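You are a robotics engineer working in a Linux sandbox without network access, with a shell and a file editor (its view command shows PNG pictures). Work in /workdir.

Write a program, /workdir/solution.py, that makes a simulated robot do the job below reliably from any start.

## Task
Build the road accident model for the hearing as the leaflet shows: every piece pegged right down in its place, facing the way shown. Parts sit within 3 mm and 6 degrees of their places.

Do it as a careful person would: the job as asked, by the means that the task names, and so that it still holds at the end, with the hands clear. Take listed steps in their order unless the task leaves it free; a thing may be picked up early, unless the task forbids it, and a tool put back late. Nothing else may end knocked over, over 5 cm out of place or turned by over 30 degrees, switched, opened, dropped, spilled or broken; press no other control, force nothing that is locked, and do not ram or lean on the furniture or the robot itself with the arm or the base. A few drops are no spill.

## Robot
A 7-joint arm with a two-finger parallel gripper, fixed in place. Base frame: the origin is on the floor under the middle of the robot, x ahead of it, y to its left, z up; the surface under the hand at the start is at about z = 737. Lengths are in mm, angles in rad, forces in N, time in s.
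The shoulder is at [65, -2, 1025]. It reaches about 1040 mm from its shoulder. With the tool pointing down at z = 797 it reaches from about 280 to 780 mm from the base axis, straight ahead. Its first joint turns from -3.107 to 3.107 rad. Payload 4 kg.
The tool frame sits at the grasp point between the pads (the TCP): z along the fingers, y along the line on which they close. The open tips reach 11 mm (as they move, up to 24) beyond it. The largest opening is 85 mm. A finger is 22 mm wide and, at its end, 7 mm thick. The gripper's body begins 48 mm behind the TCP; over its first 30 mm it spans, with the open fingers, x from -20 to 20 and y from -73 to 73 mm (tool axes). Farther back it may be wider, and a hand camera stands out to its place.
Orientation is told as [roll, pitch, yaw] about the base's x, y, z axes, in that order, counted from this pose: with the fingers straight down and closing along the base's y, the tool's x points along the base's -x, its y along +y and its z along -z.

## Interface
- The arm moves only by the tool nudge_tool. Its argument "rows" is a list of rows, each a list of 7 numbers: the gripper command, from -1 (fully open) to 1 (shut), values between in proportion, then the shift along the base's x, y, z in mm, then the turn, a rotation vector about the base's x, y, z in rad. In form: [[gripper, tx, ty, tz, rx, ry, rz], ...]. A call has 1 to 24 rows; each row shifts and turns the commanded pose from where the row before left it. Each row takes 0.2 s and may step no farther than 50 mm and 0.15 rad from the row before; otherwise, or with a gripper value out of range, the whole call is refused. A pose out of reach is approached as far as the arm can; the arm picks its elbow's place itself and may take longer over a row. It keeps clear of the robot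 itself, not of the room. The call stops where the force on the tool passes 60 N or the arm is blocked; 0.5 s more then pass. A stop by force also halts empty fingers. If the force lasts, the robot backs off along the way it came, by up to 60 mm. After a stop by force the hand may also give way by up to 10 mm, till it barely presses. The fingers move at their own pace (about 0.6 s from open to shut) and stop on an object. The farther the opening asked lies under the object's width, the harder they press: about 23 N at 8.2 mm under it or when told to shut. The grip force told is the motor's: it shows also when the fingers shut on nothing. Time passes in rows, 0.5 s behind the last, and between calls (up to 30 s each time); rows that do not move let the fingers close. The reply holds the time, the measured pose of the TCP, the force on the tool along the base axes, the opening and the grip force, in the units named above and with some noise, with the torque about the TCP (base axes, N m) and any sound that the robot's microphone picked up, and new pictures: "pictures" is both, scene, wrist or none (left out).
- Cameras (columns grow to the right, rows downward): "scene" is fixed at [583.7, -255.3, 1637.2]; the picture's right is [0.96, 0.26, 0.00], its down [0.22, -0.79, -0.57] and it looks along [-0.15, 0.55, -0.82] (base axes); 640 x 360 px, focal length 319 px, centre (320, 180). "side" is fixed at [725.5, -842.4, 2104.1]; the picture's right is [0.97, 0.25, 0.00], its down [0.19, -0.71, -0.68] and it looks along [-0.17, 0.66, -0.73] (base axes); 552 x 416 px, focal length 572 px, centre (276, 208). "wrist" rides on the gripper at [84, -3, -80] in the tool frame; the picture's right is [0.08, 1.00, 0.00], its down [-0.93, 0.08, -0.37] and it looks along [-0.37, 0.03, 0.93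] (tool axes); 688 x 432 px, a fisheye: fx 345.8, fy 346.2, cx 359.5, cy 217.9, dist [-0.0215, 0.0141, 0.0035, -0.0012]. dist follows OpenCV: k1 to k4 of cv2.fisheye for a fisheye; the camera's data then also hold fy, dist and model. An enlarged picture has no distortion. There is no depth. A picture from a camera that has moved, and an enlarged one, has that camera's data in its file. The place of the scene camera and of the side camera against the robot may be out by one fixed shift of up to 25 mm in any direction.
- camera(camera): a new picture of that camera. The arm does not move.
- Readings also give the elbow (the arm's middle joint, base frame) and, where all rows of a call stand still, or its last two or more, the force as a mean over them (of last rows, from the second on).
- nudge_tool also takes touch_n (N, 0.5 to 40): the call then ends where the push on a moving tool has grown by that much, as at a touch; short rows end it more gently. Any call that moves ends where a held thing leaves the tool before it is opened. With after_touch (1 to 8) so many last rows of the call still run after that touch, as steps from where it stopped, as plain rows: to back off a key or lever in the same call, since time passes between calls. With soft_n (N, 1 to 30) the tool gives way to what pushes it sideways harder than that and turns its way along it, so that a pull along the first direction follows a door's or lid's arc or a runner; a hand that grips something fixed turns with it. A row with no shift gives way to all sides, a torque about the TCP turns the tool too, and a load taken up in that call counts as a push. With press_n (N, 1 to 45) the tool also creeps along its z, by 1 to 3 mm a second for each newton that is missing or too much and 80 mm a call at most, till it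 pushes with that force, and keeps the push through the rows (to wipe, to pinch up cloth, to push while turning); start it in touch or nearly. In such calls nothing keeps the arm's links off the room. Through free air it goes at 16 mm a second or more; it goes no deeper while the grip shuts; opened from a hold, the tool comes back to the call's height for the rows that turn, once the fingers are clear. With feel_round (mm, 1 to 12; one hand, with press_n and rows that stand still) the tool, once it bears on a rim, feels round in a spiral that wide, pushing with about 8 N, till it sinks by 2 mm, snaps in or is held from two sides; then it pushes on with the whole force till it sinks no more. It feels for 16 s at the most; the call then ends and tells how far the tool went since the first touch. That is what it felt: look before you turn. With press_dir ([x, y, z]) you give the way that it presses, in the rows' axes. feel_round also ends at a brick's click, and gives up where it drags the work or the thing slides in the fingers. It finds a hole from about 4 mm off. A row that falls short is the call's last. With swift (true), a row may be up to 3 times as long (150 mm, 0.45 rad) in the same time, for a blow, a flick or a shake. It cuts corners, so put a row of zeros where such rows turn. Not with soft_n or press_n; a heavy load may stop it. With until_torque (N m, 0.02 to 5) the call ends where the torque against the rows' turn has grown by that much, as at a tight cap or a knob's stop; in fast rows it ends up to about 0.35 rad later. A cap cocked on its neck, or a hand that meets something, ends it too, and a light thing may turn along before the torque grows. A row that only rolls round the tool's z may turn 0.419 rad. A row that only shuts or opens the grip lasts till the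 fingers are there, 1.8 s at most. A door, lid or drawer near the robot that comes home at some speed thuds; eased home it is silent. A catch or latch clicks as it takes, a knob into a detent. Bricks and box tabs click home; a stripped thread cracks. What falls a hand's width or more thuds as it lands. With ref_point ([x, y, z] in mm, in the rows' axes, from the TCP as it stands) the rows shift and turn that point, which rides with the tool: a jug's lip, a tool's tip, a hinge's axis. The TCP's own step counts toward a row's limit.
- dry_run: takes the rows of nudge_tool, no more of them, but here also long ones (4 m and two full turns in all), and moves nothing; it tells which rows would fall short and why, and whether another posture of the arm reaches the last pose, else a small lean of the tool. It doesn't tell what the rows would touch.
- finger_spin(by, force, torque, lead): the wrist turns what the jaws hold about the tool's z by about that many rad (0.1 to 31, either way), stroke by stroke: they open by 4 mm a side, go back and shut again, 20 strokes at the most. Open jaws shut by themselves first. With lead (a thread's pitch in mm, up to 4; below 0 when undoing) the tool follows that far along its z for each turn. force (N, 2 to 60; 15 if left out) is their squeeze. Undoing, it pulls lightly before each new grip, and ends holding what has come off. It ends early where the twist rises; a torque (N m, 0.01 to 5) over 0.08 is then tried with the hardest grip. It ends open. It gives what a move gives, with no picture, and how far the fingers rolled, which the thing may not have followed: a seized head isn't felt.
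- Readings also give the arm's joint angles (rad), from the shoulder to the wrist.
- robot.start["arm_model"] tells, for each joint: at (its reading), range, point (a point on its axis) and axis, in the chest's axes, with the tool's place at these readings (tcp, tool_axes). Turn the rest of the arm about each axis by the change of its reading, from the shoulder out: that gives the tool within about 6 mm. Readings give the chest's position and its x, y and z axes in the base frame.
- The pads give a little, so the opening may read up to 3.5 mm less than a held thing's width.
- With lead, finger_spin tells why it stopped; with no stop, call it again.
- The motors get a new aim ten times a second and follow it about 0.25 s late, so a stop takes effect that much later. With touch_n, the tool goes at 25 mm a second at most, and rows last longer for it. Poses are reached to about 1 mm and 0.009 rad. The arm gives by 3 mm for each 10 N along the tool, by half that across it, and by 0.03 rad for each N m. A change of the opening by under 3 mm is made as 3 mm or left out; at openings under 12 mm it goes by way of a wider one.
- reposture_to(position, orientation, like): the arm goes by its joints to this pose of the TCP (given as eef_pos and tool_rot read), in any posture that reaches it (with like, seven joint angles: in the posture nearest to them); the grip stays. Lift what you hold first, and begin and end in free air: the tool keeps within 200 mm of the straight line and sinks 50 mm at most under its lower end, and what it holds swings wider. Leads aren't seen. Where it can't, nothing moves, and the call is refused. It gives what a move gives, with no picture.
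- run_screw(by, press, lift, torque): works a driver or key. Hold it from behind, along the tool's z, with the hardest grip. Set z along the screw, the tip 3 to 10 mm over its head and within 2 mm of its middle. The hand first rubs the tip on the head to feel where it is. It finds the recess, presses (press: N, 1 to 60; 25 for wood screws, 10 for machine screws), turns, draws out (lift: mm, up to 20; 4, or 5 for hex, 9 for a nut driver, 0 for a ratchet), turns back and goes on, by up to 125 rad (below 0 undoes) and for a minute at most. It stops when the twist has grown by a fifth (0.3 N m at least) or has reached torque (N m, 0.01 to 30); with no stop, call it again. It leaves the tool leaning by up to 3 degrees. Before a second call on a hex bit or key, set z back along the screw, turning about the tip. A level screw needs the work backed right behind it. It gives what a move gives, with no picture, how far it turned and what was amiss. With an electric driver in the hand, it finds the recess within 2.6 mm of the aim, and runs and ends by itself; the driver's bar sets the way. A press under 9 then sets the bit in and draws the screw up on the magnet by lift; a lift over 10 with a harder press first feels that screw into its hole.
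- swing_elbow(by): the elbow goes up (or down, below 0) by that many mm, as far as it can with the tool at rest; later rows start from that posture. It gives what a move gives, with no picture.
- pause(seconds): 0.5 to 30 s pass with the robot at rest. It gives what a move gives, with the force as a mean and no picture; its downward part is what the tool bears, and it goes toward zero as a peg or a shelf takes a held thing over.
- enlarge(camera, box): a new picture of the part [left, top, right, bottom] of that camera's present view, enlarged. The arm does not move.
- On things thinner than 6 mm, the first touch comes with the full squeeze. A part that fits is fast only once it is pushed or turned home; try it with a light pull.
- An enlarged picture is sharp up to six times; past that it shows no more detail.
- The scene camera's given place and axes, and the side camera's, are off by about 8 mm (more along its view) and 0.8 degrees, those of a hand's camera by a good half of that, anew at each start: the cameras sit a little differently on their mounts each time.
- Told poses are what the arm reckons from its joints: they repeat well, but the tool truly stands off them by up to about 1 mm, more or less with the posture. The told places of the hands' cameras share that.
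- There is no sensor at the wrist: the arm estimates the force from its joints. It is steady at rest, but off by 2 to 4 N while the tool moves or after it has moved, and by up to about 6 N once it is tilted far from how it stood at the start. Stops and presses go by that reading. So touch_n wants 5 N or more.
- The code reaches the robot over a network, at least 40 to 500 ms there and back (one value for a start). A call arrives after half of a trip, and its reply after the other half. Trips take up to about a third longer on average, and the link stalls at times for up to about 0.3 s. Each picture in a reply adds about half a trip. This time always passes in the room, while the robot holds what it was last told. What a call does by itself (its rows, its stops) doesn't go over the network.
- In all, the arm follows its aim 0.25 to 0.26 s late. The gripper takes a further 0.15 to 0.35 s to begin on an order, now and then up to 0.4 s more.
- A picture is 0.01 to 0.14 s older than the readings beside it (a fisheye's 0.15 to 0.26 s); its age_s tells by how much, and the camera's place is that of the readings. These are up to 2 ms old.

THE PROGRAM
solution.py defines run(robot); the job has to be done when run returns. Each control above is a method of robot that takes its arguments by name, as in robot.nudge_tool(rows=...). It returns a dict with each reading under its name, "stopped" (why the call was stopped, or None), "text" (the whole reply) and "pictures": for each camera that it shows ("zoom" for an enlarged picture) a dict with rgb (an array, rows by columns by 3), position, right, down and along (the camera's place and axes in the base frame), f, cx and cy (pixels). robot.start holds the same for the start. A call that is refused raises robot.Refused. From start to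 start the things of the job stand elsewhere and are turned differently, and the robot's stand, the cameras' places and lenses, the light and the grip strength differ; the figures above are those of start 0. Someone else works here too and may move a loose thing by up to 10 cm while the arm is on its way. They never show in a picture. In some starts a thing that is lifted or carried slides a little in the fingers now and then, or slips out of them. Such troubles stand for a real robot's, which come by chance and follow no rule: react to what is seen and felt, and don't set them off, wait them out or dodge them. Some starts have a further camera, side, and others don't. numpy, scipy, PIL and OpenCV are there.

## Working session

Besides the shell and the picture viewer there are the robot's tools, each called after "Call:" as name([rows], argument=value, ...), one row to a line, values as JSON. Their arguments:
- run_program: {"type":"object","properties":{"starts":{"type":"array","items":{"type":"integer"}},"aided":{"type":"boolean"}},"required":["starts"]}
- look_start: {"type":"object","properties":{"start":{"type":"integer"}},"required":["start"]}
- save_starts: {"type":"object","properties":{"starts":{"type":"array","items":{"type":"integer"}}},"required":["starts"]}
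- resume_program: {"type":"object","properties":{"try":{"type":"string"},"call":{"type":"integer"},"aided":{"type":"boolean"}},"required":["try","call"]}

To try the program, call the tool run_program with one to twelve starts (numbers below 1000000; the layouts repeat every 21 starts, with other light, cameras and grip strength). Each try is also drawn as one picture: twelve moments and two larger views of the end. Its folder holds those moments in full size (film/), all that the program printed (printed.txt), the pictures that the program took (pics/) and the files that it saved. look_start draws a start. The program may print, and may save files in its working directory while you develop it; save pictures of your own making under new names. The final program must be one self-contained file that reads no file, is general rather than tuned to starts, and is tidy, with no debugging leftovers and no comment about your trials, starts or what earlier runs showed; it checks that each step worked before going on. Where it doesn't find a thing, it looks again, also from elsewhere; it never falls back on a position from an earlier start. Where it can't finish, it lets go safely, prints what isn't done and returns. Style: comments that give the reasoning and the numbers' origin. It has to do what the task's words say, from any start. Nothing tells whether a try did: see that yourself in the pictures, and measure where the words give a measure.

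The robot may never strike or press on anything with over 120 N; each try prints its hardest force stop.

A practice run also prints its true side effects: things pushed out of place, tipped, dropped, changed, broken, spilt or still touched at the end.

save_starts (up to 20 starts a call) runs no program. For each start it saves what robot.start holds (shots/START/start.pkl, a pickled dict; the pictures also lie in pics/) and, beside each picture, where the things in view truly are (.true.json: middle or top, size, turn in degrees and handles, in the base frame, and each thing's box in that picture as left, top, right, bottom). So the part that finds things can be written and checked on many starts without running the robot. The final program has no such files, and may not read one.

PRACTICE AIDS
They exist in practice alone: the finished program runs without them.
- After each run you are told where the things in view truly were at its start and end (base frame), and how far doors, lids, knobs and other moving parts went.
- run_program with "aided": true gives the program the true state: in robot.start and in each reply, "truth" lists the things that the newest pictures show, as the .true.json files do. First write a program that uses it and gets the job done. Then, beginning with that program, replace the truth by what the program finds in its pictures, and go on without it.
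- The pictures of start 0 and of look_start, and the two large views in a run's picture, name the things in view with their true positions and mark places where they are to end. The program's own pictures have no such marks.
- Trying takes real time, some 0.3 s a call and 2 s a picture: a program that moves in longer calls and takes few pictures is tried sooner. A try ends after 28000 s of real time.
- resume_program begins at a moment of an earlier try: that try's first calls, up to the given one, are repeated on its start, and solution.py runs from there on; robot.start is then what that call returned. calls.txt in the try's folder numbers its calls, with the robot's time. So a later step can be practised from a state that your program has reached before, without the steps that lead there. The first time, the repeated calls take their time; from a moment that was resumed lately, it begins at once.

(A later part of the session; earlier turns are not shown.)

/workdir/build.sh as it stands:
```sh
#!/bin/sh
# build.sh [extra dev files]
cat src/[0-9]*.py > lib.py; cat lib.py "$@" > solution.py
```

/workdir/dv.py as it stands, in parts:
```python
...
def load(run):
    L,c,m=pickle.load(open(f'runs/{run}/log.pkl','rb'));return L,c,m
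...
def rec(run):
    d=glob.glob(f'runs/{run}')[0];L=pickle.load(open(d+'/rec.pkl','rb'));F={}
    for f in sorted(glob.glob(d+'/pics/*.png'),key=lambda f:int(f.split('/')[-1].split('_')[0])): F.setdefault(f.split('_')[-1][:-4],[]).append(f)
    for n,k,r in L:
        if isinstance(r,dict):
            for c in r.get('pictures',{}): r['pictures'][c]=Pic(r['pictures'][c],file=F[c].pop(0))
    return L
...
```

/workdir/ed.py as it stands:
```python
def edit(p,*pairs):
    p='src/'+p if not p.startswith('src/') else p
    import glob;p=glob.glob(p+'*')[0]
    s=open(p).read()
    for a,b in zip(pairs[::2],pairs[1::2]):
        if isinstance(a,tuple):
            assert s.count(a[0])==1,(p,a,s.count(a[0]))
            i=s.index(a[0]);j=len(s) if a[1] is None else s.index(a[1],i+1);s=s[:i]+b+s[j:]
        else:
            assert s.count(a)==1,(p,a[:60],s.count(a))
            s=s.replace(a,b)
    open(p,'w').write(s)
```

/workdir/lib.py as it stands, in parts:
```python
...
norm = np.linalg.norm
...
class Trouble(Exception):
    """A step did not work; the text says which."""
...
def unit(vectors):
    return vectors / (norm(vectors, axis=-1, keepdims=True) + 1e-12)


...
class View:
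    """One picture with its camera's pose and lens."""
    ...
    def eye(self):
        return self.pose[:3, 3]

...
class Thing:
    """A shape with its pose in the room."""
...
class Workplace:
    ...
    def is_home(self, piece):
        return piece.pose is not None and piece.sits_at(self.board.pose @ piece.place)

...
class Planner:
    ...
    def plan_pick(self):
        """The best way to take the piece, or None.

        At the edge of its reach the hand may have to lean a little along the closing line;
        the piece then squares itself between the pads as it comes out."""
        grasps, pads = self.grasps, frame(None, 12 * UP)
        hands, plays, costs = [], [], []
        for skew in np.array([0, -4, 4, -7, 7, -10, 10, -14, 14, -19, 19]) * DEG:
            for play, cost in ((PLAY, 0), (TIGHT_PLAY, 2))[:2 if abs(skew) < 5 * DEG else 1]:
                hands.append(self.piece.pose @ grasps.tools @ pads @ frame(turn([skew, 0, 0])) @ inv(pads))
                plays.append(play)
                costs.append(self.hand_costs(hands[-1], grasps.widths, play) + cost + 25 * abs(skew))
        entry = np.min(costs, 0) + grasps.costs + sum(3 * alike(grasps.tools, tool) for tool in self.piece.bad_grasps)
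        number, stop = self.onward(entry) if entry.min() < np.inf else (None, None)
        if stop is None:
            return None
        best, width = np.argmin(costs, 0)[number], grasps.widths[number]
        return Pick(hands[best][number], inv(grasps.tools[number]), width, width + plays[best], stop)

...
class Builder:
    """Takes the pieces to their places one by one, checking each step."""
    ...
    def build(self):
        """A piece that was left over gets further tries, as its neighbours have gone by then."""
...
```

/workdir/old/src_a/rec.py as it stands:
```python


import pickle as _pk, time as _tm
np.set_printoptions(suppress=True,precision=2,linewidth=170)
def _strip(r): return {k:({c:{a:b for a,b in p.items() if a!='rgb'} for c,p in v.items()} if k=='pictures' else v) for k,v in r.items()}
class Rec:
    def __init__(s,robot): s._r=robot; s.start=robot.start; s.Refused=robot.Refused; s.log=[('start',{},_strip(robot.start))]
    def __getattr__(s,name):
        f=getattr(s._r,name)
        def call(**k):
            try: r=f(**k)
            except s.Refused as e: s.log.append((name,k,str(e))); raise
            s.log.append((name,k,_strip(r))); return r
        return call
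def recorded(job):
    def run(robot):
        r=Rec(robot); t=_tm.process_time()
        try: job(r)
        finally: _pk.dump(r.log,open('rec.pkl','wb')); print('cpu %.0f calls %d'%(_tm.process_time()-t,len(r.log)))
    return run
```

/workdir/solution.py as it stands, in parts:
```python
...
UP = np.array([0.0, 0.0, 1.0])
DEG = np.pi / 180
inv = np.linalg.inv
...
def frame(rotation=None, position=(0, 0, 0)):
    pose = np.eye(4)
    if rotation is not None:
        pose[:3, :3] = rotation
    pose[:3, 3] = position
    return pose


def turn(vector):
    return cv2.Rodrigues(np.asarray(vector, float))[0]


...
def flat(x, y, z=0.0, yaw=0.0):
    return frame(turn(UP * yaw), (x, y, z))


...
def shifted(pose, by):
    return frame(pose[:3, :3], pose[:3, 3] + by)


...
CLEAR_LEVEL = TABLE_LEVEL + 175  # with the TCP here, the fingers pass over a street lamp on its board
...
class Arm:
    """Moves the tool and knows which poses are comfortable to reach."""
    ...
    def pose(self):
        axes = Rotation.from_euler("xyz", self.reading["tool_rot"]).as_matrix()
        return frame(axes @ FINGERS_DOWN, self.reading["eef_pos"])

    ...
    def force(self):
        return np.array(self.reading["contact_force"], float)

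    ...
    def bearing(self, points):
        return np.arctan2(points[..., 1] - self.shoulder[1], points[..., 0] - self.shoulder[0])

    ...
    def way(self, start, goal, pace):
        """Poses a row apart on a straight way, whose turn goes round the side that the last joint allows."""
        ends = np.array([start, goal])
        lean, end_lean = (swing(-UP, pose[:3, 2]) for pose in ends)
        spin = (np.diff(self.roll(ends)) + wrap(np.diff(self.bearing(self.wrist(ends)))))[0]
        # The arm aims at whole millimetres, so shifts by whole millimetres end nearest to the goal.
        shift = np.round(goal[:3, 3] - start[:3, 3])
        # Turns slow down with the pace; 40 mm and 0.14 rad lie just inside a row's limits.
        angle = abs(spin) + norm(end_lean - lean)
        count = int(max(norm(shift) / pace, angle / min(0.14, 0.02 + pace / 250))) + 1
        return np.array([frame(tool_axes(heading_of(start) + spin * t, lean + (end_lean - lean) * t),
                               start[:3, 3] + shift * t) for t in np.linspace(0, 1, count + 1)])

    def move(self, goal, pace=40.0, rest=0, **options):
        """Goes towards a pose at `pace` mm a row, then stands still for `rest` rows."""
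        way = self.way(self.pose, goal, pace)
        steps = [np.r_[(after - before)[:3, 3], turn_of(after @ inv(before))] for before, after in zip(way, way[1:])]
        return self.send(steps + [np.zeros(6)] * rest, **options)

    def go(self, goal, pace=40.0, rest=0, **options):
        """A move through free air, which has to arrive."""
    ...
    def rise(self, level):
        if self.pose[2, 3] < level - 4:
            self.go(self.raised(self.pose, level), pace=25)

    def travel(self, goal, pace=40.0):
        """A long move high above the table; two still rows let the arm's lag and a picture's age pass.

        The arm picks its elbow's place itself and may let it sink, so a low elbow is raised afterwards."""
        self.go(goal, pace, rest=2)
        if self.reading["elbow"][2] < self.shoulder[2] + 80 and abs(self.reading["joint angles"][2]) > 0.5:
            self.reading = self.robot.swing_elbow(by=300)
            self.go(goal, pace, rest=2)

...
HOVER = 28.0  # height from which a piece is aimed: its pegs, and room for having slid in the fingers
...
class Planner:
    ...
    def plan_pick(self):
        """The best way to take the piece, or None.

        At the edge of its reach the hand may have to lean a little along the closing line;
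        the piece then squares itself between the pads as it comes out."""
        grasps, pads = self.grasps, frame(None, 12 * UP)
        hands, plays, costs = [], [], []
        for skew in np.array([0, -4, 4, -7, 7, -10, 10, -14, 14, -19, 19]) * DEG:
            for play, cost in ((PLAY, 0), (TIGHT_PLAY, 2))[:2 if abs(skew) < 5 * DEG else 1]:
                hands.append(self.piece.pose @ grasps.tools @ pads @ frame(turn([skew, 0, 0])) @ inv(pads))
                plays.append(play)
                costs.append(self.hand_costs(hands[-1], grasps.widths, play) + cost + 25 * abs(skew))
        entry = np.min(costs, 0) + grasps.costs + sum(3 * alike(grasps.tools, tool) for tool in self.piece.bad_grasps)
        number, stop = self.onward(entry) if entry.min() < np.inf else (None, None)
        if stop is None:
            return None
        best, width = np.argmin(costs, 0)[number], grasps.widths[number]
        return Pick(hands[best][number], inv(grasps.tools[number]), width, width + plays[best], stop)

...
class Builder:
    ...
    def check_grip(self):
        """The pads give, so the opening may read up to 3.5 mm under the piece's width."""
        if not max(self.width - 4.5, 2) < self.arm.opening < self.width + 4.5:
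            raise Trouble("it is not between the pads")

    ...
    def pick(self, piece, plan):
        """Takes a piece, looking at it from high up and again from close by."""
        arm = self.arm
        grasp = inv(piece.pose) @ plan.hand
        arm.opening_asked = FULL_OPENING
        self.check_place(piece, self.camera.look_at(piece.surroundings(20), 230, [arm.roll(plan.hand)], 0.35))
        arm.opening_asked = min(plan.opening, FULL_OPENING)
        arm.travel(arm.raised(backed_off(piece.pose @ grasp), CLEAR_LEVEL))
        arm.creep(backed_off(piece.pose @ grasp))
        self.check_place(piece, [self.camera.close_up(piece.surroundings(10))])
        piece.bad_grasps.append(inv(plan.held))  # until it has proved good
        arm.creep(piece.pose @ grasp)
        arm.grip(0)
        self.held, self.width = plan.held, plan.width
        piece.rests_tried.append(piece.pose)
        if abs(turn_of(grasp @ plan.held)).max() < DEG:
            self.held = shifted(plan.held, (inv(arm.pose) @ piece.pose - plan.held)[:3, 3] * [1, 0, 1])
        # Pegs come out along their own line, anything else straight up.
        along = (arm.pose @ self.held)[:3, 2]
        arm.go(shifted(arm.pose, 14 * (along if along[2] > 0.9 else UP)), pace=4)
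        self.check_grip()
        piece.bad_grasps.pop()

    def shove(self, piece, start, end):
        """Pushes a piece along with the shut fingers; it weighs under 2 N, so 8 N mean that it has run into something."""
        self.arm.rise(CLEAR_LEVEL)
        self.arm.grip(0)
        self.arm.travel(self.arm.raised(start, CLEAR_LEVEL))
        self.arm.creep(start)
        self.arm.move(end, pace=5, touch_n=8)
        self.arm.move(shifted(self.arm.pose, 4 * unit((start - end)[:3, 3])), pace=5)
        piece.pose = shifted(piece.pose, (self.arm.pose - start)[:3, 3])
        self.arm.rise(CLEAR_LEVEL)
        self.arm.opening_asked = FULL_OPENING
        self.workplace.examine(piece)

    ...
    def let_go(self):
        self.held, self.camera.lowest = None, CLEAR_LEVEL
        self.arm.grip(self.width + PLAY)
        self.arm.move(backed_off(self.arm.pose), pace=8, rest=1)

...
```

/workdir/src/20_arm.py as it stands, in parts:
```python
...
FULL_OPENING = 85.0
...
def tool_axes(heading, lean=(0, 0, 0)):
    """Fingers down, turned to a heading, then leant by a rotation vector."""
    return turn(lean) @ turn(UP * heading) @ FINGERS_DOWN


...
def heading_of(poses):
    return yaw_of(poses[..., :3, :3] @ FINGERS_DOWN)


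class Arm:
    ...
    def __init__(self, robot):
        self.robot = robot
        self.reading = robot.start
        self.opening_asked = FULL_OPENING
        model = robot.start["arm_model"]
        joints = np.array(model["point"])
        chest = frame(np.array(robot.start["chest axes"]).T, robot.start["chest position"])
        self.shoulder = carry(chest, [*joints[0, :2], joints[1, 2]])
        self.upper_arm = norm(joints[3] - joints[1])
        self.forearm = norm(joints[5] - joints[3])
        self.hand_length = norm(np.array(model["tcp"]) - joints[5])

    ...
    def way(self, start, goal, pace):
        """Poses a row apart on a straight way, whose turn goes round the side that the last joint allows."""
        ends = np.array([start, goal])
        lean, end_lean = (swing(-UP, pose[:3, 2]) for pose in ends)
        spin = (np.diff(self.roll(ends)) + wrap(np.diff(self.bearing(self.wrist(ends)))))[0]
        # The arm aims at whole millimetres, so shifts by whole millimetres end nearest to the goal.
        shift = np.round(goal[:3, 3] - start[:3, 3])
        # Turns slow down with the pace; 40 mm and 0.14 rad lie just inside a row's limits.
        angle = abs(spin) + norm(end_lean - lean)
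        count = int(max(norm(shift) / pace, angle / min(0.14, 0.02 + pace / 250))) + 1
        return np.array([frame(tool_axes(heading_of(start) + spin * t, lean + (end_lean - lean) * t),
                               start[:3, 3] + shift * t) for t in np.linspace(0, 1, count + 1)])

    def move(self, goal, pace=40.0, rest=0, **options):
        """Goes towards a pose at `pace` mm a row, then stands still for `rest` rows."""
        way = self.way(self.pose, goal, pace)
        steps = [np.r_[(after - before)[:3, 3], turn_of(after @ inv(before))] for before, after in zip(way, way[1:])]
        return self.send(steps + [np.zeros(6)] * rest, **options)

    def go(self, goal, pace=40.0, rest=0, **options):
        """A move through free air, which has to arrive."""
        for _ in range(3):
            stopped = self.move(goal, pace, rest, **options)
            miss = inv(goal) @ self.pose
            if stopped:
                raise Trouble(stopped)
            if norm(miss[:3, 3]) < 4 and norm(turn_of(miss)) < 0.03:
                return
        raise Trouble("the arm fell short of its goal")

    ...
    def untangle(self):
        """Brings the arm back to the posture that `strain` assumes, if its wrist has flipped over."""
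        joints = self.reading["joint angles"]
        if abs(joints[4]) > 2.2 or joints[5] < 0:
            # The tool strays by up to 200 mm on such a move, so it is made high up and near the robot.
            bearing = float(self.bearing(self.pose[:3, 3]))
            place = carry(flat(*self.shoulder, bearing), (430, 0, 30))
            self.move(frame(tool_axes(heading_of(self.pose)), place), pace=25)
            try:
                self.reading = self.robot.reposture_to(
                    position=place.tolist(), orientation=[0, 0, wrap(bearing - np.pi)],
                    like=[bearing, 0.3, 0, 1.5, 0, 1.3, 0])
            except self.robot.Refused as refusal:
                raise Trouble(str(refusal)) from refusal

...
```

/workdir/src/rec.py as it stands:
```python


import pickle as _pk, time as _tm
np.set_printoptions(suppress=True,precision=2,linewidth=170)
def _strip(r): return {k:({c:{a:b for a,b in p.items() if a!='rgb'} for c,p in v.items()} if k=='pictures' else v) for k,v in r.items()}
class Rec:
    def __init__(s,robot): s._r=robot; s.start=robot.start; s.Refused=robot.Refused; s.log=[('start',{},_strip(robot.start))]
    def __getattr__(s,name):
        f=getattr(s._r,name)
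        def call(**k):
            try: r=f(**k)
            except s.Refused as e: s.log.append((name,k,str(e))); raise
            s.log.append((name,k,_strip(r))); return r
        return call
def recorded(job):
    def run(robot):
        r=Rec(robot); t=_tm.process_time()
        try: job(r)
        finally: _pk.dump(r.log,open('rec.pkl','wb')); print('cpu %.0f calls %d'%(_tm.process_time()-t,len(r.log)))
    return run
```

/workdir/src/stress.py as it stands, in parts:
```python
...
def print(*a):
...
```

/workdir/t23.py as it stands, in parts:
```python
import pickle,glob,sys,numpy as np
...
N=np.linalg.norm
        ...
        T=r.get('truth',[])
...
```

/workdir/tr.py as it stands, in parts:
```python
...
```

```bash
cd /workdir && cp solution.py sol016.py && cat > src/dev5.py <<'EOF'
def tr(robot,tag,arm):
    T=robot.camera(camera='scene')['truth'];b=[t for t in T if t['name']=='junction board'][0];c=[t for t in T if 'yellow' in t['name']]
    print(tag,arm.force.round(),np.round(arm.reading['moment'],2),arm.opening,'B',b['centre'],b['yaw'],b['tilt'],'C',[(t['centre'],t['yaw'],t['tilt']) for t in c])
def run(robot):
    arm=Arm.__new__(Arm);arm.robot=robot;arm.reading=robot.start;arm.opening_asked=0;arm.shoulder=np.array([60,0,1025.]);arm.hand_length=309.5
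    P=arm.pose;tr(robot,'0',arm)
    for a in (4,-4,8,-8,14,-14):
        piv=P@frame(None,(0,0,28));R=frame(turn([a*DEG,0,0]))
        o=[piv@frame(None,(0,s*17,0)) for s in (-1,1)];o=[q@R@inv(q)@P for q in o];G=max(o,key=lambda q:q[2,3])
        arm.move(G,pace=2,rest=3);tr(robot,a,arm)
    arm.move(shifted(P,4*UP),pace=2,rest=3);tr(robot,'up4',arm)
    arm.move(shifted(P,12*UP),pace=2,rest=3);tr(robot,'up12',arm)
EOF
./build.sh src/dev5.py
```

```text
(no output)
```

Call:
resume_program(try="016_start207", call=340, aided=true)

```text
start 207: the program ran to its end; ended at 732 s after 17 calls; force stops 0; side effects: cm yellow is still touched; picture: runs/017_start207/film.png
truly, at the start (base frame, mm): junction board middle [432.0, 358.0, 746.0], turned -35.0 degrees; blue model car middle [612.0, 139.0, 764.0], turned -34.0 degrees; model van middle [161.0, 564.0, 771.0], turned 131.0 degrees; model hedge middle [221.0, 617.0, 768.0], turned 131.0 degrees; model shop middle [279.0, 667.0, 776.0], turned -49.0 degrees; model traffic light middle [85.0, 620.0, 787.0], turned 96.0 degrees; model street lamp middle [139.0, 667.0, 802.0], turned -49.0 degrees; model tree middle [206.0, 726.0, 791.0], turned -78.0 degrees; yellow model car middle [101.0, 512.0, 764.0], turned -50.0 degrees; red model car middle [658.0, 204.0, 764.0], turned 145.0 degrees; model bus shelter middle [704.0, 270.0, 773.0], turned 145.0 degrees; model house middle [750.0, 335.0, 783.0], turned -34.0 degrees; model traffic light middle [721.0, 135.0, 787.0], turned 53.0 degrees; model tree middle [767.0, 200.0, 791.0], turned 109.0 degrees; peg board middle [705.0, 220.0, 746.0], turned -35.0 degrees
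truly, at the end (base frame, mm): junction board middle [432.0, 358.0, 748.0], turned -35.0 degrees; blue model car middle [472.0, 374.0, 766.0], turned -107.0 degrees; model van middle [334.0, 446.0, 772.0], turned 145.0 degrees; model hedge middle [426.0, 484.0, 769.0], turned -125.0 degrees; model shop middle [609.0, 359.0, 779.0], turned -35.0 degrees; model traffic light middle [420.0, 434.0, 789.0], turned -35.0 degrees; model street lamp middle [339.0, 322.0, 804.0], turned 144.0 degrees; model tree middle [504.0, 170.0, 794.0], turned -25.0 degrees; yellow model car middle [560.0, 286.0, 768.0], turned 172.0 degrees; red model car middle [394.0, 331.0, 766.0], turned -25.0 degrees; model bus shelter middle [255.0, 342.0, 774.0], turned 145.0 degrees; model house middle [371.0, 525.0, 783.0], turned -34.0 degrees; model traffic light middle [531.0, 356.0, 790.0], turned -36.0 degrees; model tree middle [455.0, 204.0, 794.0], turned 11.0 degrees; peg board middle [705.0, 220.0, 746.0], turned -35.0 degrees; leaflet middle [610.0, 682.0, 870.0], turned -30.0 degrees
0 [4. 2. 2.] [-0.22  0.7   0.13] 33.9 B [431.0, 358.0, 746.0] -35.0 0 C [([560.0, 285.0, 764.0], 172.0, 0)]
4 [5. 6. 2.] [-1.21  0.65  0.53] 34.5 B [431.0, 358.0, 746.0] -35.0 0 C [([560.0, 285.0, 764.0], 172.0, 0)]
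-4 [2. 2. 1.] [0.08 0.51 0.54] 34.5 B [431.0, 358.0, 746.0] -35.0 0 C [([560.0, 285.0, 764.0], 172.0, 0)]
8 [ 2.  9. -4.] [-0.54  0.94  0.96] 34.8 B [431.0, 358.0, 746.0] -35.0 0 C [([560.0, 285.0, 764.0], 172.0, 0)]
-8 [-3. -2. -1.] [0.76 0.31 0.42] 34.8 B [431.0, 358.0, 746.0] -35.0 0 C [([560.0, 285.0, 764.0], 172.0, 0)]
14 [ 5.  8. -1.] [-1.28  0.96  0.4 ] 36.0 B [431.0, 358.0, 746.0] -35.0 0 C [([560.0, 285.0, 764.0], 172.0, 0)]
-14 [-3. -5.  1.] [1.16 0.18 0.52] 36.0 B [431.0, 358.0, 746.0] -35.0 0 C [([560.0, 285.0, 765.0], 172.0, 0)]
up4 [-2. -1.  2.] [-0.32  0.66  0.5 ] 34.5 B [431.0, 358.0, 746.0] -35.0 0 C [([560.0, 285.0, 765.0], 172.0, 0)]
up12 [  0.  -1. -12.] [-0.4   0.49  0.42] 33.9 B [432.0, 358.0, 748.0] -35.0 1 C [([560.0, 286.0, 768.0], 172.0, 1)]
```

```bash
cd /workdir && python3 - <<'EOF'
s=open('src/dev5.py').read()
s=s.replace("for a in (4,-4,8,-8,14,-14):","for n,a in enumerate((14,-14)*4+(20,-20)*4+(26,-26)*4):").replace("arm.move(G,pace=2,rest=3);tr(robot,a,arm)","arm.move(G,pace=10,rest=3)\n        if n%4==3: tr(robot,a,arm)")
open('src/dev5.py','w').write(s)
EOF
./build.sh src/dev5.py
```

```text
(no output)
```

Call:
resume_program(try="016_start207", call=340, aided=true)

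```text
start 207: the program ran to its end; ended at 801 s after 35 calls; force stops 4, the hardest at 67 N; side effects: cm yellow is still touched; picture: runs/018_start207/film.png
truly, at the start (base frame, mm): junction board middle [432.0, 358.0, 746.0], turned -35.0 degrees; blue model car middle [612.0, 139.0, 764.0], turned -34.0 degrees; model van middle [161.0, 564.0, 771.0], turned 131.0 degrees; model hedge middle [221.0, 617.0, 768.0], turned 131.0 degrees; model shop middle [279.0, 667.0, 776.0], turned -49.0 degrees; model traffic light middle [85.0, 620.0, 787.0], turned 96.0 degrees; model street lamp middle [139.0, 667.0, 802.0], turned -49.0 degrees; model tree middle [206.0, 726.0, 791.0], turned -78.0 degrees; yellow model car middle [101.0, 512.0, 764.0], turned -50.0 degrees; red model car middle [658.0, 204.0, 764.0], turned 145.0 degrees; model bus shelter middle [704.0, 270.0, 773.0], turned 145.0 degrees; model house middle [750.0, 335.0, 783.0], turned -34.0 degrees; model traffic light middle [721.0, 135.0, 787.0], turned 53.0 degrees; model tree middle [767.0, 200.0, 791.0], turned 109.0 degrees; peg board middle [705.0, 220.0, 746.0], turned -35.0 degrees
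truly, at the end (base frame, mm): junction board middle [433.0, 357.0, 746.0], turned -35.0 degrees; blue model car middle [473.0, 373.0, 764.0], turned -107.0 degrees; model van middle [335.0, 444.0, 771.0], turned 145.0 degrees; model hedge middle [428.0, 482.0, 768.0], turned -125.0 degrees; model shop middle [610.0, 357.0, 776.0], turned -35.0 degrees; model traffic light middle [422.0, 432.0, 787.0], turned -35.0 degrees; model street lamp middle [341.0, 320.0, 802.0], turned 144.0 degrees; model tree middle [505.0, 168.0, 791.0], turned -25.0 degrees; yellow model car middle [561.0, 284.0, 764.0], turned 172.0 degrees; red model car middle [395.0, 329.0, 764.0], turned -25.0 degrees; model bus shelter middle [257.0, 341.0, 773.0], turned 144.0 degrees; model house middle [372.0, 523.0, 783.0], turned -35.0 degrees; model traffic light middle [532.0, 354.0, 787.0], turned -36.0 degrees; model tree middle [456.0, 202.0, 791.0], turned 11.0 degrees; peg board middle [705.0, 220.0, 746.0], turned -35.0 degrees; leaflet middle [610.0, 682.0, 870.0], turned -30.0 degrees
0 [4. 2. 2.] [-0.22  0.7   0.13] 33.9 B [431.0, 358.0, 746.0] -35.0 0 C [([560.0, 285.0, 764.0], 172.0, 0)]
-14 [-2. -9. -0.] [1.14 0.   0.38] 36.0 B [433.0, 358.0, 746.0] -35.0 0 C [([562.0, 285.0, 764.0], 172.0, 0)]
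-14 [ 2. -3.  2.] [ 0.97 -0.09  0.44] 36.0 B [433.0, 358.0, 746.0] -35.0 0 C [([561.0, 285.0, 764.0], 172.0, 0)]
-20 [-18. -12.  49.] [0.45 0.32 0.36] 32.8 B [433.0, 358.0, 746.0] -35.0 0 C [([561.0, 285.0, 764.0], 172.0, 0)]
-20 [ 2. -2.  3.] [-0.04  0.5   0.02] 0.0 B [433.0, 358.0, 746.0] -35.0 0 C [([561.0, 285.0, 764.0], 172.0, 0)]
-26 [-2.  1.  6.] [-0.19  0.46  0.16] 0.0 B [433.0, 357.0, 746.0] -35.0 0 C [([561.0, 284.0, 764.0], 172.0, 0)]
-26 [ 2. -2.  6.] [-0.21  0.67  0.02] 0.0 B [433.0, 357.0, 746.0] -35.0 0 C [([561.0, 284.0, 764.0], 172.0, 0)]
up4 [ 1.  2. 36.] [-0.51  0.19  0.09] 0.0 B [433.0, 357.0, 746.0] -35.0 0 C [([561.0, 284.0, 764.0], 172.0, 0)]
up12 [ 7.  6. 51.] [-0.32  0.15  0.09] 0.0 B [433.0, 357.0, 746.0] -35.0 0 C [([561.0, 284.0, 764.0], 172.0, 0)]
```

```bash
cd /workdir && cat > t24.py <<'EOF'
import pickle,glob,sys,numpy as np
R=[]
for d in sorted(glob.glob('runs/01[2-9]*/rec.pkl')+glob.glob('runs/0[2-9]*/rec.pkl')):
    L=pickle.load(open(d,'rb'))
    for i in range(1,len(L)-1):
        a,b=L[i],L[i+1]
        if a[0]==b[0]=='nudge_tool' and len(a[1]['rows'])==5 and not np.any(np.array(a[1]['rows'])[:,1:]) and a[1]['rows'][0][0]==1 and b[1]['rows'][0][0]==1 and b[2]['opening']>3 and b[1]['rows'][0][3]>1:
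            R.append((round(b[2]['contact_force'][2]-a[2]['contact_force'][2],1),b[2]['contact_force'][2],d[5:-8],i,b[2]['opening'],round(b[2]['eef_pos'][2]-a[2]['eef_pos'][2],1)))
print(len(R),np.percentile([r[0] for r in R],[1,5,50,95,99]),np.percentile([r[1] for r in R],[1,5,50,95,99]))
for r in sorted(R,key=lambda r:r[1])[:16]: print(r)
EOF
python3 t24.py; cat t6.py; ./build.sh; python3 t6.py 2>&1 | cut -c1-200
```

```text
352 [-5.849 -4.1   -1.5    0.245  0.898] [-5.341 -3.6   -1.     1.     1.6  ]
(-15.1, -11.9, '016_start207', 374, 33.9, 10.4)
(-13.7, -11.7, '016_start207', 340, 33.9, 9.3)
(-5.9, -6.6, '016_start208', 172, 50.5, 12.7)
(-5.1, -5.8, '016_start203', 170, 50.0, 12.0)
(-3.5, -4.9, '012_start104', 1040, 36.1, 14.3)
(-3.8, -4.8, '012_start104', 828, 42.8, 14.6)
(-4.1, -4.6, '012_start104', 1084, 50.8, 14.1)
(-5.2, -4.4, '012_start104', 874, 43.2, 14.3)
(-3.9, -4.3, '012_start104', 759, 42.8, 14.6)
(-3.5, -4.2, '012_start104', 690, 42.8, 14.3)
(-3.0, -4.0, '012_start104', 736, 43.2, 13.8)
(-2.7, -4.0, '012_start104', 782, 42.8, 14.2)
(-3.5, -4.0, '012_start104', 1136, 75.9, 13.9)
(-3.9, -3.9, '012_start101', 919, 39.6, 13.8)
(-1.5, -3.9, '012_start103', 708, 49.9, 14.2)
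(-2.2, -3.8, '012_start104', 920, 42.8, 14.0)
from dv import *
import types
from tr import truth
def world(s):
    r=types.SimpleNamespace(start=pickle.load(open(f'shots/{s}/start.pkl','rb')));B=Builder(r);W=B.workplace;T=truth(s)
    for t in T:
        if t['name']=='junction board': W.level=t['centre'][2]+9;W.board.pose=flat(*t['centre'][:2],W.level,t['yaw']*DEG)
    for t in T:
        n=t['name'].replace('model ','');p=flat(*t['centre'][:2],W.level,t['yaw']*DEG)@flat(0,{'shop':3.5,'street lamp':9}.get(n,0))
        if n=='peg board': W.peg_boards.append(Thing(W.peg_board_shape,p))
        for q in W.pieces:
            if q.name==n and q.pose is None: q.pose=p;break
    for side in (-1,1):
        own=[p for p in W.known() if side*carry(inv(W.board.pose),p.middle)[0]>0];two=[p.pose for p in own if len(p.kind.pegs)==2];one=[p.pose[:3,3] for p in own if len(p.kind.pegs)==1]
        if two and one and not any(side*carry(inv(W.board.pose),b.middle)[0]>0 for b in W.peg_boards):
            P=frame(two[0][:3,:3],np.mean(two,0)[:3,3]);W.peg_boards.append(Thing(W.peg_board_shape,P@flat(np.sign(carry(inv(P),one[0])[0])*28,0)))
    return B,W
lean=lambda P: np.arccos(min(1,-P[2,2]))/DEG
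def settle(W,p,pose):
    pts=carry(pose,p.shape.marks);R=Relief(W.board.middle,W.level-18,[W.board,*W.peg_boards]);return shifted(pose,-UP*R.clearance([pose],p.shape.marks,0)[0])
def solve(W,p,dice=None):
    out='';p.rests_tried=[]
    for i in range(8):
        if dice is not None and p.pose[2,2]<.99: p.pose=shifted(nudged(p.pose@frame(None,p.shape.middle),np.r_[0,0,0,dice.normal(0,.012,3)])@frame(None,-p.shape.middle),dice.normal(0,.5,3))
        P=Planner(W,p);k=P.plan_pick()
        if k is None:
            try: a,b=P.plan_shove()
            except Trouble as e: return out+'FAIL'
            d=(b-a)[:3,3];p.pose=settle(W,p,shifted(p.pose,d-7*unit(d)));out+=f'shove{norm(d)-7:.0f}+';continue
        hand,held,w,o,stop=k
        sk=norm(turn_of(inv(p.pose)@hand@held))/DEG
        out+=f'w{w:.0f}'+'t'*int(o-w<10)+f':{lean(hand):.0f}'+(f'/sk{sk:.0f}' if sk>1 else '')+(f'>{lean(stop.release@inv(held)):.0f}' if p.pose[2,2]<.99 or not stop.pegged else '')+('' if stop.pegged else f'L{stop.cost-3:.1f}');p.pose=stop.rest;p.rests_tried.append(stop.rest)
        if p.sits_at(W.board.pose@p.place): return out
        out+='+'
    return out+'LOOP'
def f(s):
    B,W=world(s);out=f'{s}:';t0=time.time()
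    for p in W.pieces:
        if p.pose is None: out+=' ?';continue
        r=solve(W,p);p.pose=W.board.pose@p.place
        if '+' in r or 'sk' in r or 't' in r or 'F' in r or p.name in('shop','house','bus shelter'): out+=f' {p.name[:3]} '+r
    return out+f' t{time.time()-t0:.0f}'
if __name__=='__main__': par(f,[int(a) for a in sys.argv[1:]] or range(21))
0: sho w76:7/sk4 hou w74:6 bus w28:0 t11
1: sho w76:13/sk4 hou w74:12 bus w28:0 t11
2: sho w76:14/sk7 hou w50:18 bus w28:0 t12
3: sho w51:6 hou w74:0 bus w28:0 t12
4: sho w76:9/sk7 hou w74:6 bus w28:0 t11
5: sho w51:12 hou w50:36/sk4 bus w28:12 t11
6: sho w51:0 hou w74:0 bus w28:0 t10
7: sho w76:7/sk4 hou w50:18 bus w28:0 t10
8: sho w51:0 hou w50:30/sk4 bus w28:12 t11
9: blu w34:43/sk10+w34:0 sho w51:18 hou w50:0 bus w28:0 t11
10: sho w51:0 hou w74:0 bus w28:0 t11
11: sho w51:6 hou w74:0 bus w28:0 t11
12: sho w51:30 hou w50:36 bus w28:6 t10
13: sho w76:18/sk4 hou w50:24 bus w28:0 t10
14: sho w51:0 hou w50:36/sk4 bus w66:12 t11
15: sho w51:6 hou w50:31/sk7 bus w28:18 t11
16: sho w51:6 hou w50:30 bus w28:0 t12
17: sho w51:6 hou w50:36 bus w28:6 t11
18: sho w51:6 hou w74:12 bus w28:0 t10
19: sho w51:12 hou w50:37/sk7 bus w28:18 t10
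20: sho w51:0 hou w50:30/sk4 bus w28:12 t10
```

```bash
cd /workdir && for c in 60 130; do sed "s/ + cost + 25 \* abs(skew))/ + cost + $c * abs(skew))/" -i lib.py; echo $c; python3 t6.py 0 1 2 4 5 7 8 9 13 14 15 19 20 2>&1 | cut -c1-200; ./build.sh; done
```

```text
60
0: sho w76:7/sk4 hou w74:6 bus w28:0 t12
1: sho w76:13/sk4 hou w74:12 bus w28:0 t11
2: sho w76:13/sk4 hou w50:18 bus w28:0 t11
4: sho w76:7/sk4 hou w74:6 bus w28:0 t11
5: sho w51:12 hou w50:36/sk4 bus w28:12 t10
7: sho w76:7/sk4 hou w50:18 bus w28:0 t10
8: sho w51:0 hou w50:48 bus w28:12 t11
9: blu w34:43/sk10+w34:0 sho w51:18 hou w50:0 bus w28:0 t12
13: sho w51:24 hou w50:24 bus w28:0 t10
14: sho w51:0 hou w50:48 bus w66:12 t9
15: sho w51:6 hou w74:24+w74:0 bus w28:18 t9
19: sho w51:12 hou w74:24+w74:0 bus w28:18 t9
20: sho w51:0 hou w50:48 bus w28:12 t10
130
0: sho w76:7/sk4 hou w74:6 bus w28:0 t12
1: sho w76:13/sk4 hou w74:12 bus w28:0 t12
2: sho w76:13/sk4 hou w50:18 bus w28:0 t11
4: sho w51:18+w76:6 hou w74:6 bus w28:0 t11
5: sho w51:12 hou w74:24+w74:6 bus w28:12 t12
7: sho w51:12+w76:6 hou w50:18 bus w28:0 t12
8: sho w51:0 hou w50:48 bus w28:12 t11
9: blu w34:43/sk10+w34:0 sho w51:18 hou w50:0 bus w28:0 t12
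13: sho w51:24 hou w50:24 bus w28:0 t11
14: sho w51:0 hou w50:48 bus w66:12 t10
15: sho w51:6 hou w74:24+w74:0 bus w28:18 t11
19: sho w51:12 hou w74:24+w74:0 bus w28:18 t11
20: sho w51:0 hou w50:48 bus w28:12 t11
```

```bash
cd /workdir && python3 - <<'EOF'
import pickle,numpy as np
L=pickle.load(open('/workdir/runs/016_start207/rec.pkl','rb'))
for i in list(range(379,383))+list(range(414,453)):
    n,k,r=L[i]
    if n=='enlarge': continue
    print(i,n[:5],r.get('eef_pos'),r.get('tool_rot'),np.round(r.get('joint angles',[]),1),np.sum(k.get('rows',[[0]*7]),0)[1:].round(1).tolist(),(r['stopped'] or '')[:40])
print(L[441][2]['text'][:400])
EOF
```

```text
379 nudge [549.8, 291.3, 1003.3] [-0.002, 0.007, -0.633] [ 0.3  0.7 -0.5  1.   0.3  1.5  1.8] [0.0, 0.0, 187.0, -0.0, 0.0, -0.0] 
380 nudge [490.8, 341.7, 1072.2] [0.045, 0.246, -0.4] [ 0.3  0.7 -0.6  0.8  0.2  1.7  2. ] [-68.0, 54.0, 56.0, 0.1, 0.2, 0.3] 
381 nudge [486.4, 342.1, 1068.5] [0.023, 0.269, -0.388] [ 0.3  0.8 -0.6  0.8  0.2  1.8  2. ] [-9.0, 3.0, -13.0, -0.0, 0.0, 0.0] 
382 nudge [468.9, 351.3, 1038.1] [-0.058, 0.304, -0.356] [ 0.4  0.8 -0.6  0.8  0.2  1.8  2. ] [-5.0, 3.0, -9.0, -0.0, 0.0, 0.0] 
414 nudge [479.6, 333.9, 984.9] [0.0, -0.227, 1.721] [ 0.7  0.5  0.3  1.4 -0.4  1.2 -1.8] [-9.0, -88.0, -10.0, 0.2, 0.2, -2.2] 
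416 nudge [571.9, 295.4, 1049.6] [-0.258, 0.271, 1.525] [ 0.9  0.7  0.5  1.   0.   1.5 -2.1] [93.0, -39.0, 64.0, -0.5, -0.3, -0.2] 
418 nudge [484.4, 337.4, 985.5] [-0.002, -0.223, 1.721] [ 0.7  0.5  0.3  1.4 -0.4  1.2 -1.8] [-88.0, 42.0, -64.0, 0.5, 0.3, 0.2] 
420 nudge [492.5, 425.9, 995.8] [-0.004, -0.032, -2.358] [ 0.7  0.8 -0.1  0.8  0.1  1.6 -0. ] [9.0, 88.0, 10.0, -0.2, -0.2, 2.2] 
422 nudge [403.0, 423.7, 984.9] [0.003, -0.229, -0.164] [ 0.7  0.6 -0.6  1.3  0.6  1.3  1.7] [-90.0, -2.0, -10.0, -0.2, -0.2, 2.2] 
424 nudge [238.7, 570.2, 1050.6] [0.262, 0.274, 0.255] [ 0.8  0.8 -0.8  0.9  0.2  1.5  2. ] [-164.0, 146.0, 66.0, 0.2, 0.5, 0.4] 
426 nudge [658.6, -148.4, 1050.5] [0.253, 0.269, -1.012] [-0.6  0.9 -0.6  0.6  0.1  1.7  2.3] [419.0, -719.0, 0.0, 0.0, -0.1, -1.3] 
428 nudge [1.9, 547.4, 1051.3] [0.208, 0.258, 0.818] [ 1.1  0.8 -1.   1.   0.3  1.6  2. ] [-657.2, 696.0, 0.9, -0.2, 0.1, 1.8] 
429 nudge [-52.3, 605.6, 1050.9] [0.255, 0.269, 0.979] [ 1.4  1.  -1.   0.6  0.4  1.8  2.2] [-54.8, 58.0, 0.1, 0.0, 0.0, 0.1] 
431 nudge [399.9, -212.0, 1050.9] [0.215, 0.117, -1.035] [-0.6  0.2  0.1  1.6 -0.3  1.4  2.9] [452.8, -818.4, 0.0, 0.0, -0.4, -2.0] 
432 nudge [513.7, -416.9, 1050.8] [0.264, 0.269, -1.51] [-0.9  0.8  0.2  0.6 -0.5  1.8  2.5] [113.2, -204.6, 0.0, 0.2, -0.0, -0.5] 
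434 nudge [125.9, -6.8, 1051.3] [0.035, -0.002, -0.174] [-2.7  0.7 -2.9  2.2  0.1  1.6  2.8] [-653.4, 692.1, 0.0, -0.5, 0.2, 2.3] 
435 nudge [126.2, -6.6, 1051.4] [0.039, 0.002, -0.173] [-2.7  0.7 -2.9  2.2  0.1  1.6  2.8] [-190.6, 201.9, 0.0, 0.0, 0.2, 0.7] 
436 nudge [126.2, -6.6, 1051.4] [0.039, 0.002, -0.173] [-2.7  0.7 -2.9  2.2  0.1  1.6  2.8] [-182.4, 193.6, 0.0, 0.1, 0.2, 3.2] 
437 nudge [126.2, -6.6, 1051.4] [0.039, 0.002, -0.173] [-2.7  0.7 -2.9  2.2  0.1  1.6  2.8] [-182.4, 193.6, 0.0, 0.4, 0.5, 3.1] 
438 nudge [126.2, -6.6, 1051.4] [0.039, 0.002, -0.173] [-2.7  0.7 -2.9  2.2  0.1  1.6  2.8] [-91.2, 96.8, 0.0, 0.3, 0.4, 1.5] 
439 nudge [126.2, -6.6, 1051.4] [0.039, 0.002, -0.173] [-2.7  0.7 -2.9  2.2  0.1  1.6  2.8] [-182.4, 193.6, 0.0, 0.1, 0.2, 3.2] 
440 nudge [126.2, -6.6, 1051.4] [0.039, 0.002, -0.173] [-2.7  0.7 -2.9  2.2  0.1  1.6  2.8] [-182.4, 193.6, 0.0, 0.4, 0.5, 3.1] 
441 nudge [126.2, -6.6, 1051.4] [0.039, 0.002, -0.173] [-2.7  0.7 -2.9  2.2  0.1  1.6  2.8] [-91.2, 96.8, 0.0, 0.3, 0.4, 1.5] 
442 nudge [120.2, -5.1, 1051.3] [0.037, -0.016, 0.314] [-2.4  0.7 -2.8  2.2  0.2  1.6  3. ] [-21.0, 6.1, 0.0, -0.0, -0.1, 1.9] 
443 nudge [120.3, -5.0, 1051.3] [0.035, -0.014, 0.312] [-2.4  0.7 -2.8  2.2  0.2  1.6  3. ] [-21.0, 6.1, 0.0, -0.0, -0.1, 1.9] 
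444 nudge [120.3, -5.0, 1051.3] [0.037, -0.015, 0.313] [-2.4  0.7 -2.8  2.2  0.2  1.6  3. ] [-21.0, 6.1, 0.0, -0.0, -0.1, 1.9] 
445 nudge [120.3, -5.0, 1051.3] [0.037, -0.015, 0.313] [-2.4  0.7 -2.8  2.2  0.2  1.6  3. ] [-6.1, 1.8, 0.0, -0.0, -0.0, 0.6] 
446 nudge [415.6, 334.8, 1060.9] [-0.021, 0.047, 1.503] [ 0.2  1.1 -1.9  1.2  1.2  2.   3.1] [352.0, 403.0, 12.0, -0.1, 0.0, 1.4] 
447 nudge [415.6, 334.8, 1061.0] [-0.021, 0.047, 1.503] [ 0.2  1.1 -1.9  1.2  1.2  2.   3.1] [57.0, 64.0, 3.0, -0.0, 0.0, 0.2] 
448 nudge [415.8, 335.9, 1059.6] [-0.021, 0.047, 1.503] [ 0.2  1.1 -1.9  1.2  1.2  2.   3.1] [57.0, 64.0, 3.0, -0.0, 0.0, 0.2] 
449 nudge [415.8, 335.8, 1059.8] [-0.021, 0.047, 1.503] [ 0.2  1.1 -1.9  1.2  1.2  2.   3.1] [0.0, 0.0, 0.0, 0.0, 0.0, 0.0] 
450 nudge [415.8, 337.2, 1060.1] [-0.021, 0.047, 1.503] [ 0.2  1.1 -1.9  1.2  1.2  2.   3.1] [57.0, 63.0, 4.0, -0.0, 0.0, 0.2] 
451 nudge [417.0, 337.9, 1059.9] [-0.021, 0.047, 1.503] [ 0.2  1.1 -1.9  1.2  1.2  2.   3.1] [57.0, 61.0, 4.0, -0.0, 0.0, 0.2] 
452 nudge [417.0, 337.8, 1059.9] [-0.021, 0.047, 1.503] [ 0.2  1.1 -1.9  1.2  1.2  2.   3.1] [56.0, 61.0, 4.0, -0.0, 0.0, 0.2] 
time_s: 961.1
eef_pos: [126.2, -6.6, 1051.4]
tool_rot: [0.039, 0.002, -0.173]
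contact_force: [2.8, 1.8, -0.4]
moment: [-0.23, 0.54, 0.22]
opening: 85.3
finger_force: 0.2
joint angles: [-2.742, 0.66, -2.876, 2.21, 0.126, 1.562, 2.78]
elbow: [-183.0, -83.2, 1357.9]
out of reach, approached as far as the arm can: row 1 (row 1: the arm would meet the robot's body; short by 11.0 mm and 0.14 rad)
joints
```

```bash
cd /workdir && cat > p.py <<'EOF'
from ed import edit
edit('20_',
'''        self.opening_asked = FULL_OPENING
        model =''','''        self.opening_asked = FULL_OPENING
        self.fell_short = False
        model =''',
('        """Poses a row apart on a straight way','        ends = np.array([start, goal])'),
'''        """Poses a row apart on the way to a goal; the turn goes round the side that the last joint allows."""
''',
('        return np.array([frame(tool_axes(heading_of(start) + spin * t','    def move('),
'''        shares = np.linspace(0, 1, count + 1)
        places = start[:3, 3] + shift * shares[:, None]
        # The way is straight, but bows out where it would pass within 350 mm of the robot's own column.
        outward = (places - self.shoulder) * [1, 1, 0]
        radii = norm(outward, axis=1, keepdims=True)
        places += unit(outward) * np.maximum(min(350, *radii[[0, -1], 0]) - radii, 0)
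        if norm(np.diff(places, axis=0), axis=1).max() > 48:
            return self.way(start, goal, pace / 2)
        return np.array([frame(tool_axes(heading_of(start) + spin * share, lean + (end_lean - lean) * share), place)
                         for share, place in zip(shares, places)])

''',
'''        raise Trouble("the arm fell short of its goal")''','''        self.fell_short = True
        raise Trouble("the arm fell short of its goal")''',
'''assumes, if its wrist has flipped over."""
        joints = self.reading["joint angles"]
        if abs(joints[4]) > 2.2 or joints[5] < 0:
''','''assumes, if it fell short or its wrist has flipped."""
        joints = self.reading["joint angles"]
        if self.fell_short or abs(joints[4]) > 2.2 or joints[5] < 0:
            self.fell_short = False
''')
EOF
python3 p.py; grep -n "def way" -A26 src/20_arm.py
```

```text
96:    def way(self, start, goal, pace):
97-        """Poses a row apart on the way to a goal; the turn goes round the side that the last joint allows."""
98-        ends = np.array([start, goal])
99-        lean, end_lean = (swing(-UP, pose[:3, 2]) for pose in ends)
100-        spin = (np.diff(self.roll(ends)) + wrap(np.diff(self.bearing(self.wrist(ends)))))[0]
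101-        # The arm aims at whole millimetres, so shifts by whole millimetres end nearest to the goal.
102-        shift = np.round(goal[:3, 3] - start[:3, 3])
103-        # Turns slow down with the pace; 40 mm and 0.14 rad lie just inside a row's limits.
104-        angle = abs(spin) + norm(end_lean - lean)
105-        count = int(max(norm(shift) / pace, angle / min(0.14, 0.02 + pace / 250))) + 1
106-        shares = np.linspace(0, 1, count + 1)
107-        places = start[:3, 3] + shift * shares[:, None]
108-        # The way is straight, but bows out where it would pass within 350 mm of the robot's own column.
109-        outward = (places - self.shoulder) * [1, 1, 0]
110-        radii = norm(outward, axis=1, keepdims=True)
111-        places += unit(outward) * np.maximum(min(350, *radii[[0, -1], 0]) - radii, 0)
112-        if norm(np.diff(places, axis=0), axis=1).max() > 48:
113-            return self.way(start, goal, pace / 2)
114-        return np.array([frame(tool_axes(heading_of(start) + spin * share, lean + (end_lean - lean) * share), place)
115-                         for share, place in zip(shares, places)])
116-
117-    def move(self, goal, pace=40.0, rest=0, **options):
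118-        """Goes towards a pose at `pace` mm a row, then stands still for `rest` rows."""
119-        way = self.way(self.pose, goal, pace)
120-        steps = [np.r_[(after - before)[:3, 3], turn_of(after @ inv(before))] for before, after in zip(way, way[1:])]
121-        return self.send(steps + [np.zeros(6)] * rest, **options)
122-
```

```bash
cd /workdir && cat > p.py <<'EOF'
from ed import edit
edit('20_',
'on the way to a goal; the turn goes round','on a straight way, whose turn goes round',
('        shares = np.linspace(0, 1, count + 1)','    def move('),
'''        return np.array([frame(tool_axes(heading_of(start) + spin * t, lean + (end_lean - lean) * t),
                               start[:3, 3] + shift * t) for t in np.linspace(0, 1, count + 1)])

''',
'''so a low elbow is raised afterwards."""
''','''so a low elbow is raised afterwards."""
        sweep = self.bearing(goal[:3, 3]) - self.bearing(self.pose[:3, 3])
        if abs(sweep) > 1.8:  # the straight way would pass too near the robot itself
            self.go(flat(*self.shoulder, -sweep / 2) @ flat(*-self.shoulder) @ goal, pace)
''')
edit('80_',' + cost + 25 * abs(skew))',' + cost + 45 * abs(skew))')
edit('90_',
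('        # Pegs come out along their own line','    def shove('),
'''        self.lift(piece)
        piece.bad_grasps.pop()

    def lift(self, piece):
        """Draws pegs out along their own line, and anything else straight up.

        A piece weighs about 1 N and the reading errs by up to 4 N, so 7.5 N more mean that a board comes along."""
        arm = self.arm
        start, before = arm.pose, arm.force[2]
        along = (start @ self.held)[:3, 2]
        for height in (HOVER / 2, HOVER):
            arm.go(shifted(start, height * (along if along[2] > 0.9 else UP)), pace=4)
            self.check_grip()
            if before - arm.force[2] > 7.5:
                arm.move(start, pace=2, touch_n=20)
                self.let_go()
                arm.rise(CLEAR_LEVEL)
                raise (Stuck if len(piece.bad_grasps) > 1 else Trouble)("it sticks fast and lifts its board")

''')
EOF
python3 p.py; cat > src/dev6.py <<'EOF'
# dev: resume with the state of the earlier try
def run(robot):
    import pickle,sys,types
    sys.path.insert(0,'/workdir');import dv
    RUN,CALL=open('/workdir/resume.txt').read().split();CALL=int(CALL)
    L=dv.rec(RUN);C,V=pickle.load(open(f'/workdir/runs/{RUN}/cases.pkl','rb'))
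EOF
cat dv.py | head -30; cat src/dev4.py; ls runs/013_start105 runs/014_start0; tail -12 runs/013_start105/solution.py
```

```text
import os
os.environ['OMP_NUM_THREADS']=os.environ['OPENBLAS_NUM_THREADS']='1'
from lib import *
import pickle,sys,time,glob
np.set_printoptions(suppress=True,precision=2,linewidth=170)
def mk(d):
    v=View.__new__(View);v.__dict__.update(d)
    if v.rgb.ndim<3: v.rgb=cv2.imdecode(v.rgb,1)
    v.rgb=v.rgb.astype(np.float32);return v
def load(run):
    L,c,m=pickle.load(open(f'runs/{run}/log.pkl','rb'));return L,c,m
def sheet(ims,n,s,fn='m.png',labels=None):
    ims=[cv2.resize(np.clip(i,0,255).astype(np.uint8),(s,s*i.shape[0]//i.shape[1]),interpolation=cv2.INTER_AREA) for i in ims]
    h=max(i.shape[0] for i in ims);ims=[np.pad(i,((0,h-i.shape[0]),(0,0),(0,0))) for i in ims]
    for i,l in zip(ims,labels or []): cv2.putText(i,str(l),(2,12),0,.45,(255,0,255),1)
    while len(ims)%n: ims.append(ims[0]*0)
    cv2.imwrite(fn,np.vstack([np.hstack(ims[i:i+n]) for i in range(0,len(ims),n)])[:,:,::-1])
class Pic(dict):
    def __missing__(s,k):
        if k=='rgb': return cv2.imread(s['file'])[:,:,::-1]
        raise KeyError(k)
def rec(run):
    d=glob.glob(f'runs/{run}')[0];L=pickle.load(open(d+'/rec.pkl','rb'));F={}
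    for f in sorted(glob.glob(d+'/pics/*.png'),key=lambda f:int(f.split('/')[-1].split('_')[0])): F.setdefault(f.split('_')[-1][:-4],[]).append(f)
    for n,k,r in L:
        if isinstance(r,dict):
            for c in r.get('pictures',{}): r['pictures'][c]=Pic(r['pictures'][c],file=F[c].pop(0))
    return L
def draw(v,things,crop=None,size=440):
    im=(255*(v.rgb/255)**.8).astype(np.uint8);k,c=1,v.size/2;W=tuple(v.size)


@recorded
def run(robot):
    a=Arm(robot);v=View(robot.start['pictures']['scene']);R=v.pose[:3,:3];c=v.eye+620*R[:,2]
    a.opening_asked=26
    for k in (0,1,2):
        T=frame(np.c_[R[:,0],-R[:,2],R[:,1]]@turn(UP*(np.pi-k*np.pi/2)*(1 if 1 else -1)),c+130*R[:,1])
        a.move(T,rest=2);print(a.reading['joint angles'],norm((a.pose-T)[:3,3]))
        robot.enlarge(camera='scene',box=[220,80,420,280])
runs/013_start105:
calls.txt
film
film.png
pics
printed.txt
solution.py

runs/014_start0:
calls.txt
film
film.png
pics
printed.txt
rec.pkl
solution.py
    a.move(P([742.7, 115.4, 996.8],[0,-.217,-.837]));show('a')
    a.move(P([674.0, 156.2, 969.3], [0.0, -0.22, 1.217]));show('a')
    a.move(P([471.0, 173.5, 965.6], [0.004, 1.259, 2.215]));show('steep')
    a.reading=robot.swing_elbow(by=300);show('swung')
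    a.reading=robot.swing_elbow(by=300);show('swung');print(a.reading['text'][:200])
    a.move(P([648.0, 168.5, 952.1], [0.005, 0.95, -2.697]));show('out')
    a.move(P([560.0, 140, 952.1], [0.005, 1.15, -2.697]));show('out')
    a.move(P([300, 700, 952.1], [0.005, 0, -1.697]));show('away')
    a.untangle();show('untangled')
    a.move(P([300, 700, 952.1], [0.005, 0, -1.697]));show('away')
    a.move(P([500.0, 120, 952.1], [0.005, 1.15, -2.897]));show('out')
    a.untangle();show('untangled')
```

```bash
cd /workdir && cat > src/dev6.py <<'EOF'
# dev: resume with the state of the earlier try (resume.txt: RUN CALL); put before rec.py/trace.py
def run(robot):
    import pickle,types
    RUN,CALL=open('/workdir/resume.txt').read().split();CALL=int(CALL)
    L=pickle.load(open(f'/workdir/runs/{RUN}/rec.pkl','rb'));C,V=pickle.load(open(f'/workdir/runs/{RUN}/cases.pkl','rb'))
    now=robot.start;robot.start=L[0][2];robot.start['pictures']['wrist']['rgb']=np.zeros((432,688,3))
    B=Builder(robot);W=B.workplace;B.arm.reading=robot.pause(seconds=.5)
    c=[c for c in C if c['i']<=CALL][-1];i=max(i for i in V if i<=CALL)
    told=View(dict(L[i][2]['pictures']['zoom'],rgb=np.zeros((8,8,3)))).told
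    B.camera.correction=inv(told)@V[i]['pose'];B.camera.gain=V[i]['gain'];B.camera.mounts+=[inv(V[i]['tool'])@told]*50
    W.board.pose=c['board'];W.level=c['level'];W.peg_boards=[Thing(W.peg_board_shape,p) for p in c['trays']]
    for k,(p,q) in enumerate(zip(W.pieces,c['poses'])):
        p.pose=c['out'] if k==c['k'] else q;p.placed=W.is_home(p)
        if p.placed or k==c['k']: p.rests_tried=[np.eye(4)]
    W.survey=lambda: W.__dict__.pop('survey')
    try: B.build()
    except Trouble as e: print('Stopped',e)
    print('left',[p.name for p in W.pieces if not p.placed])
EOF
echo 016_start207 333 > resume.txt; ./build.sh src/dev6.py src/rec.py src/trace.py
```

```text
(no output)
```

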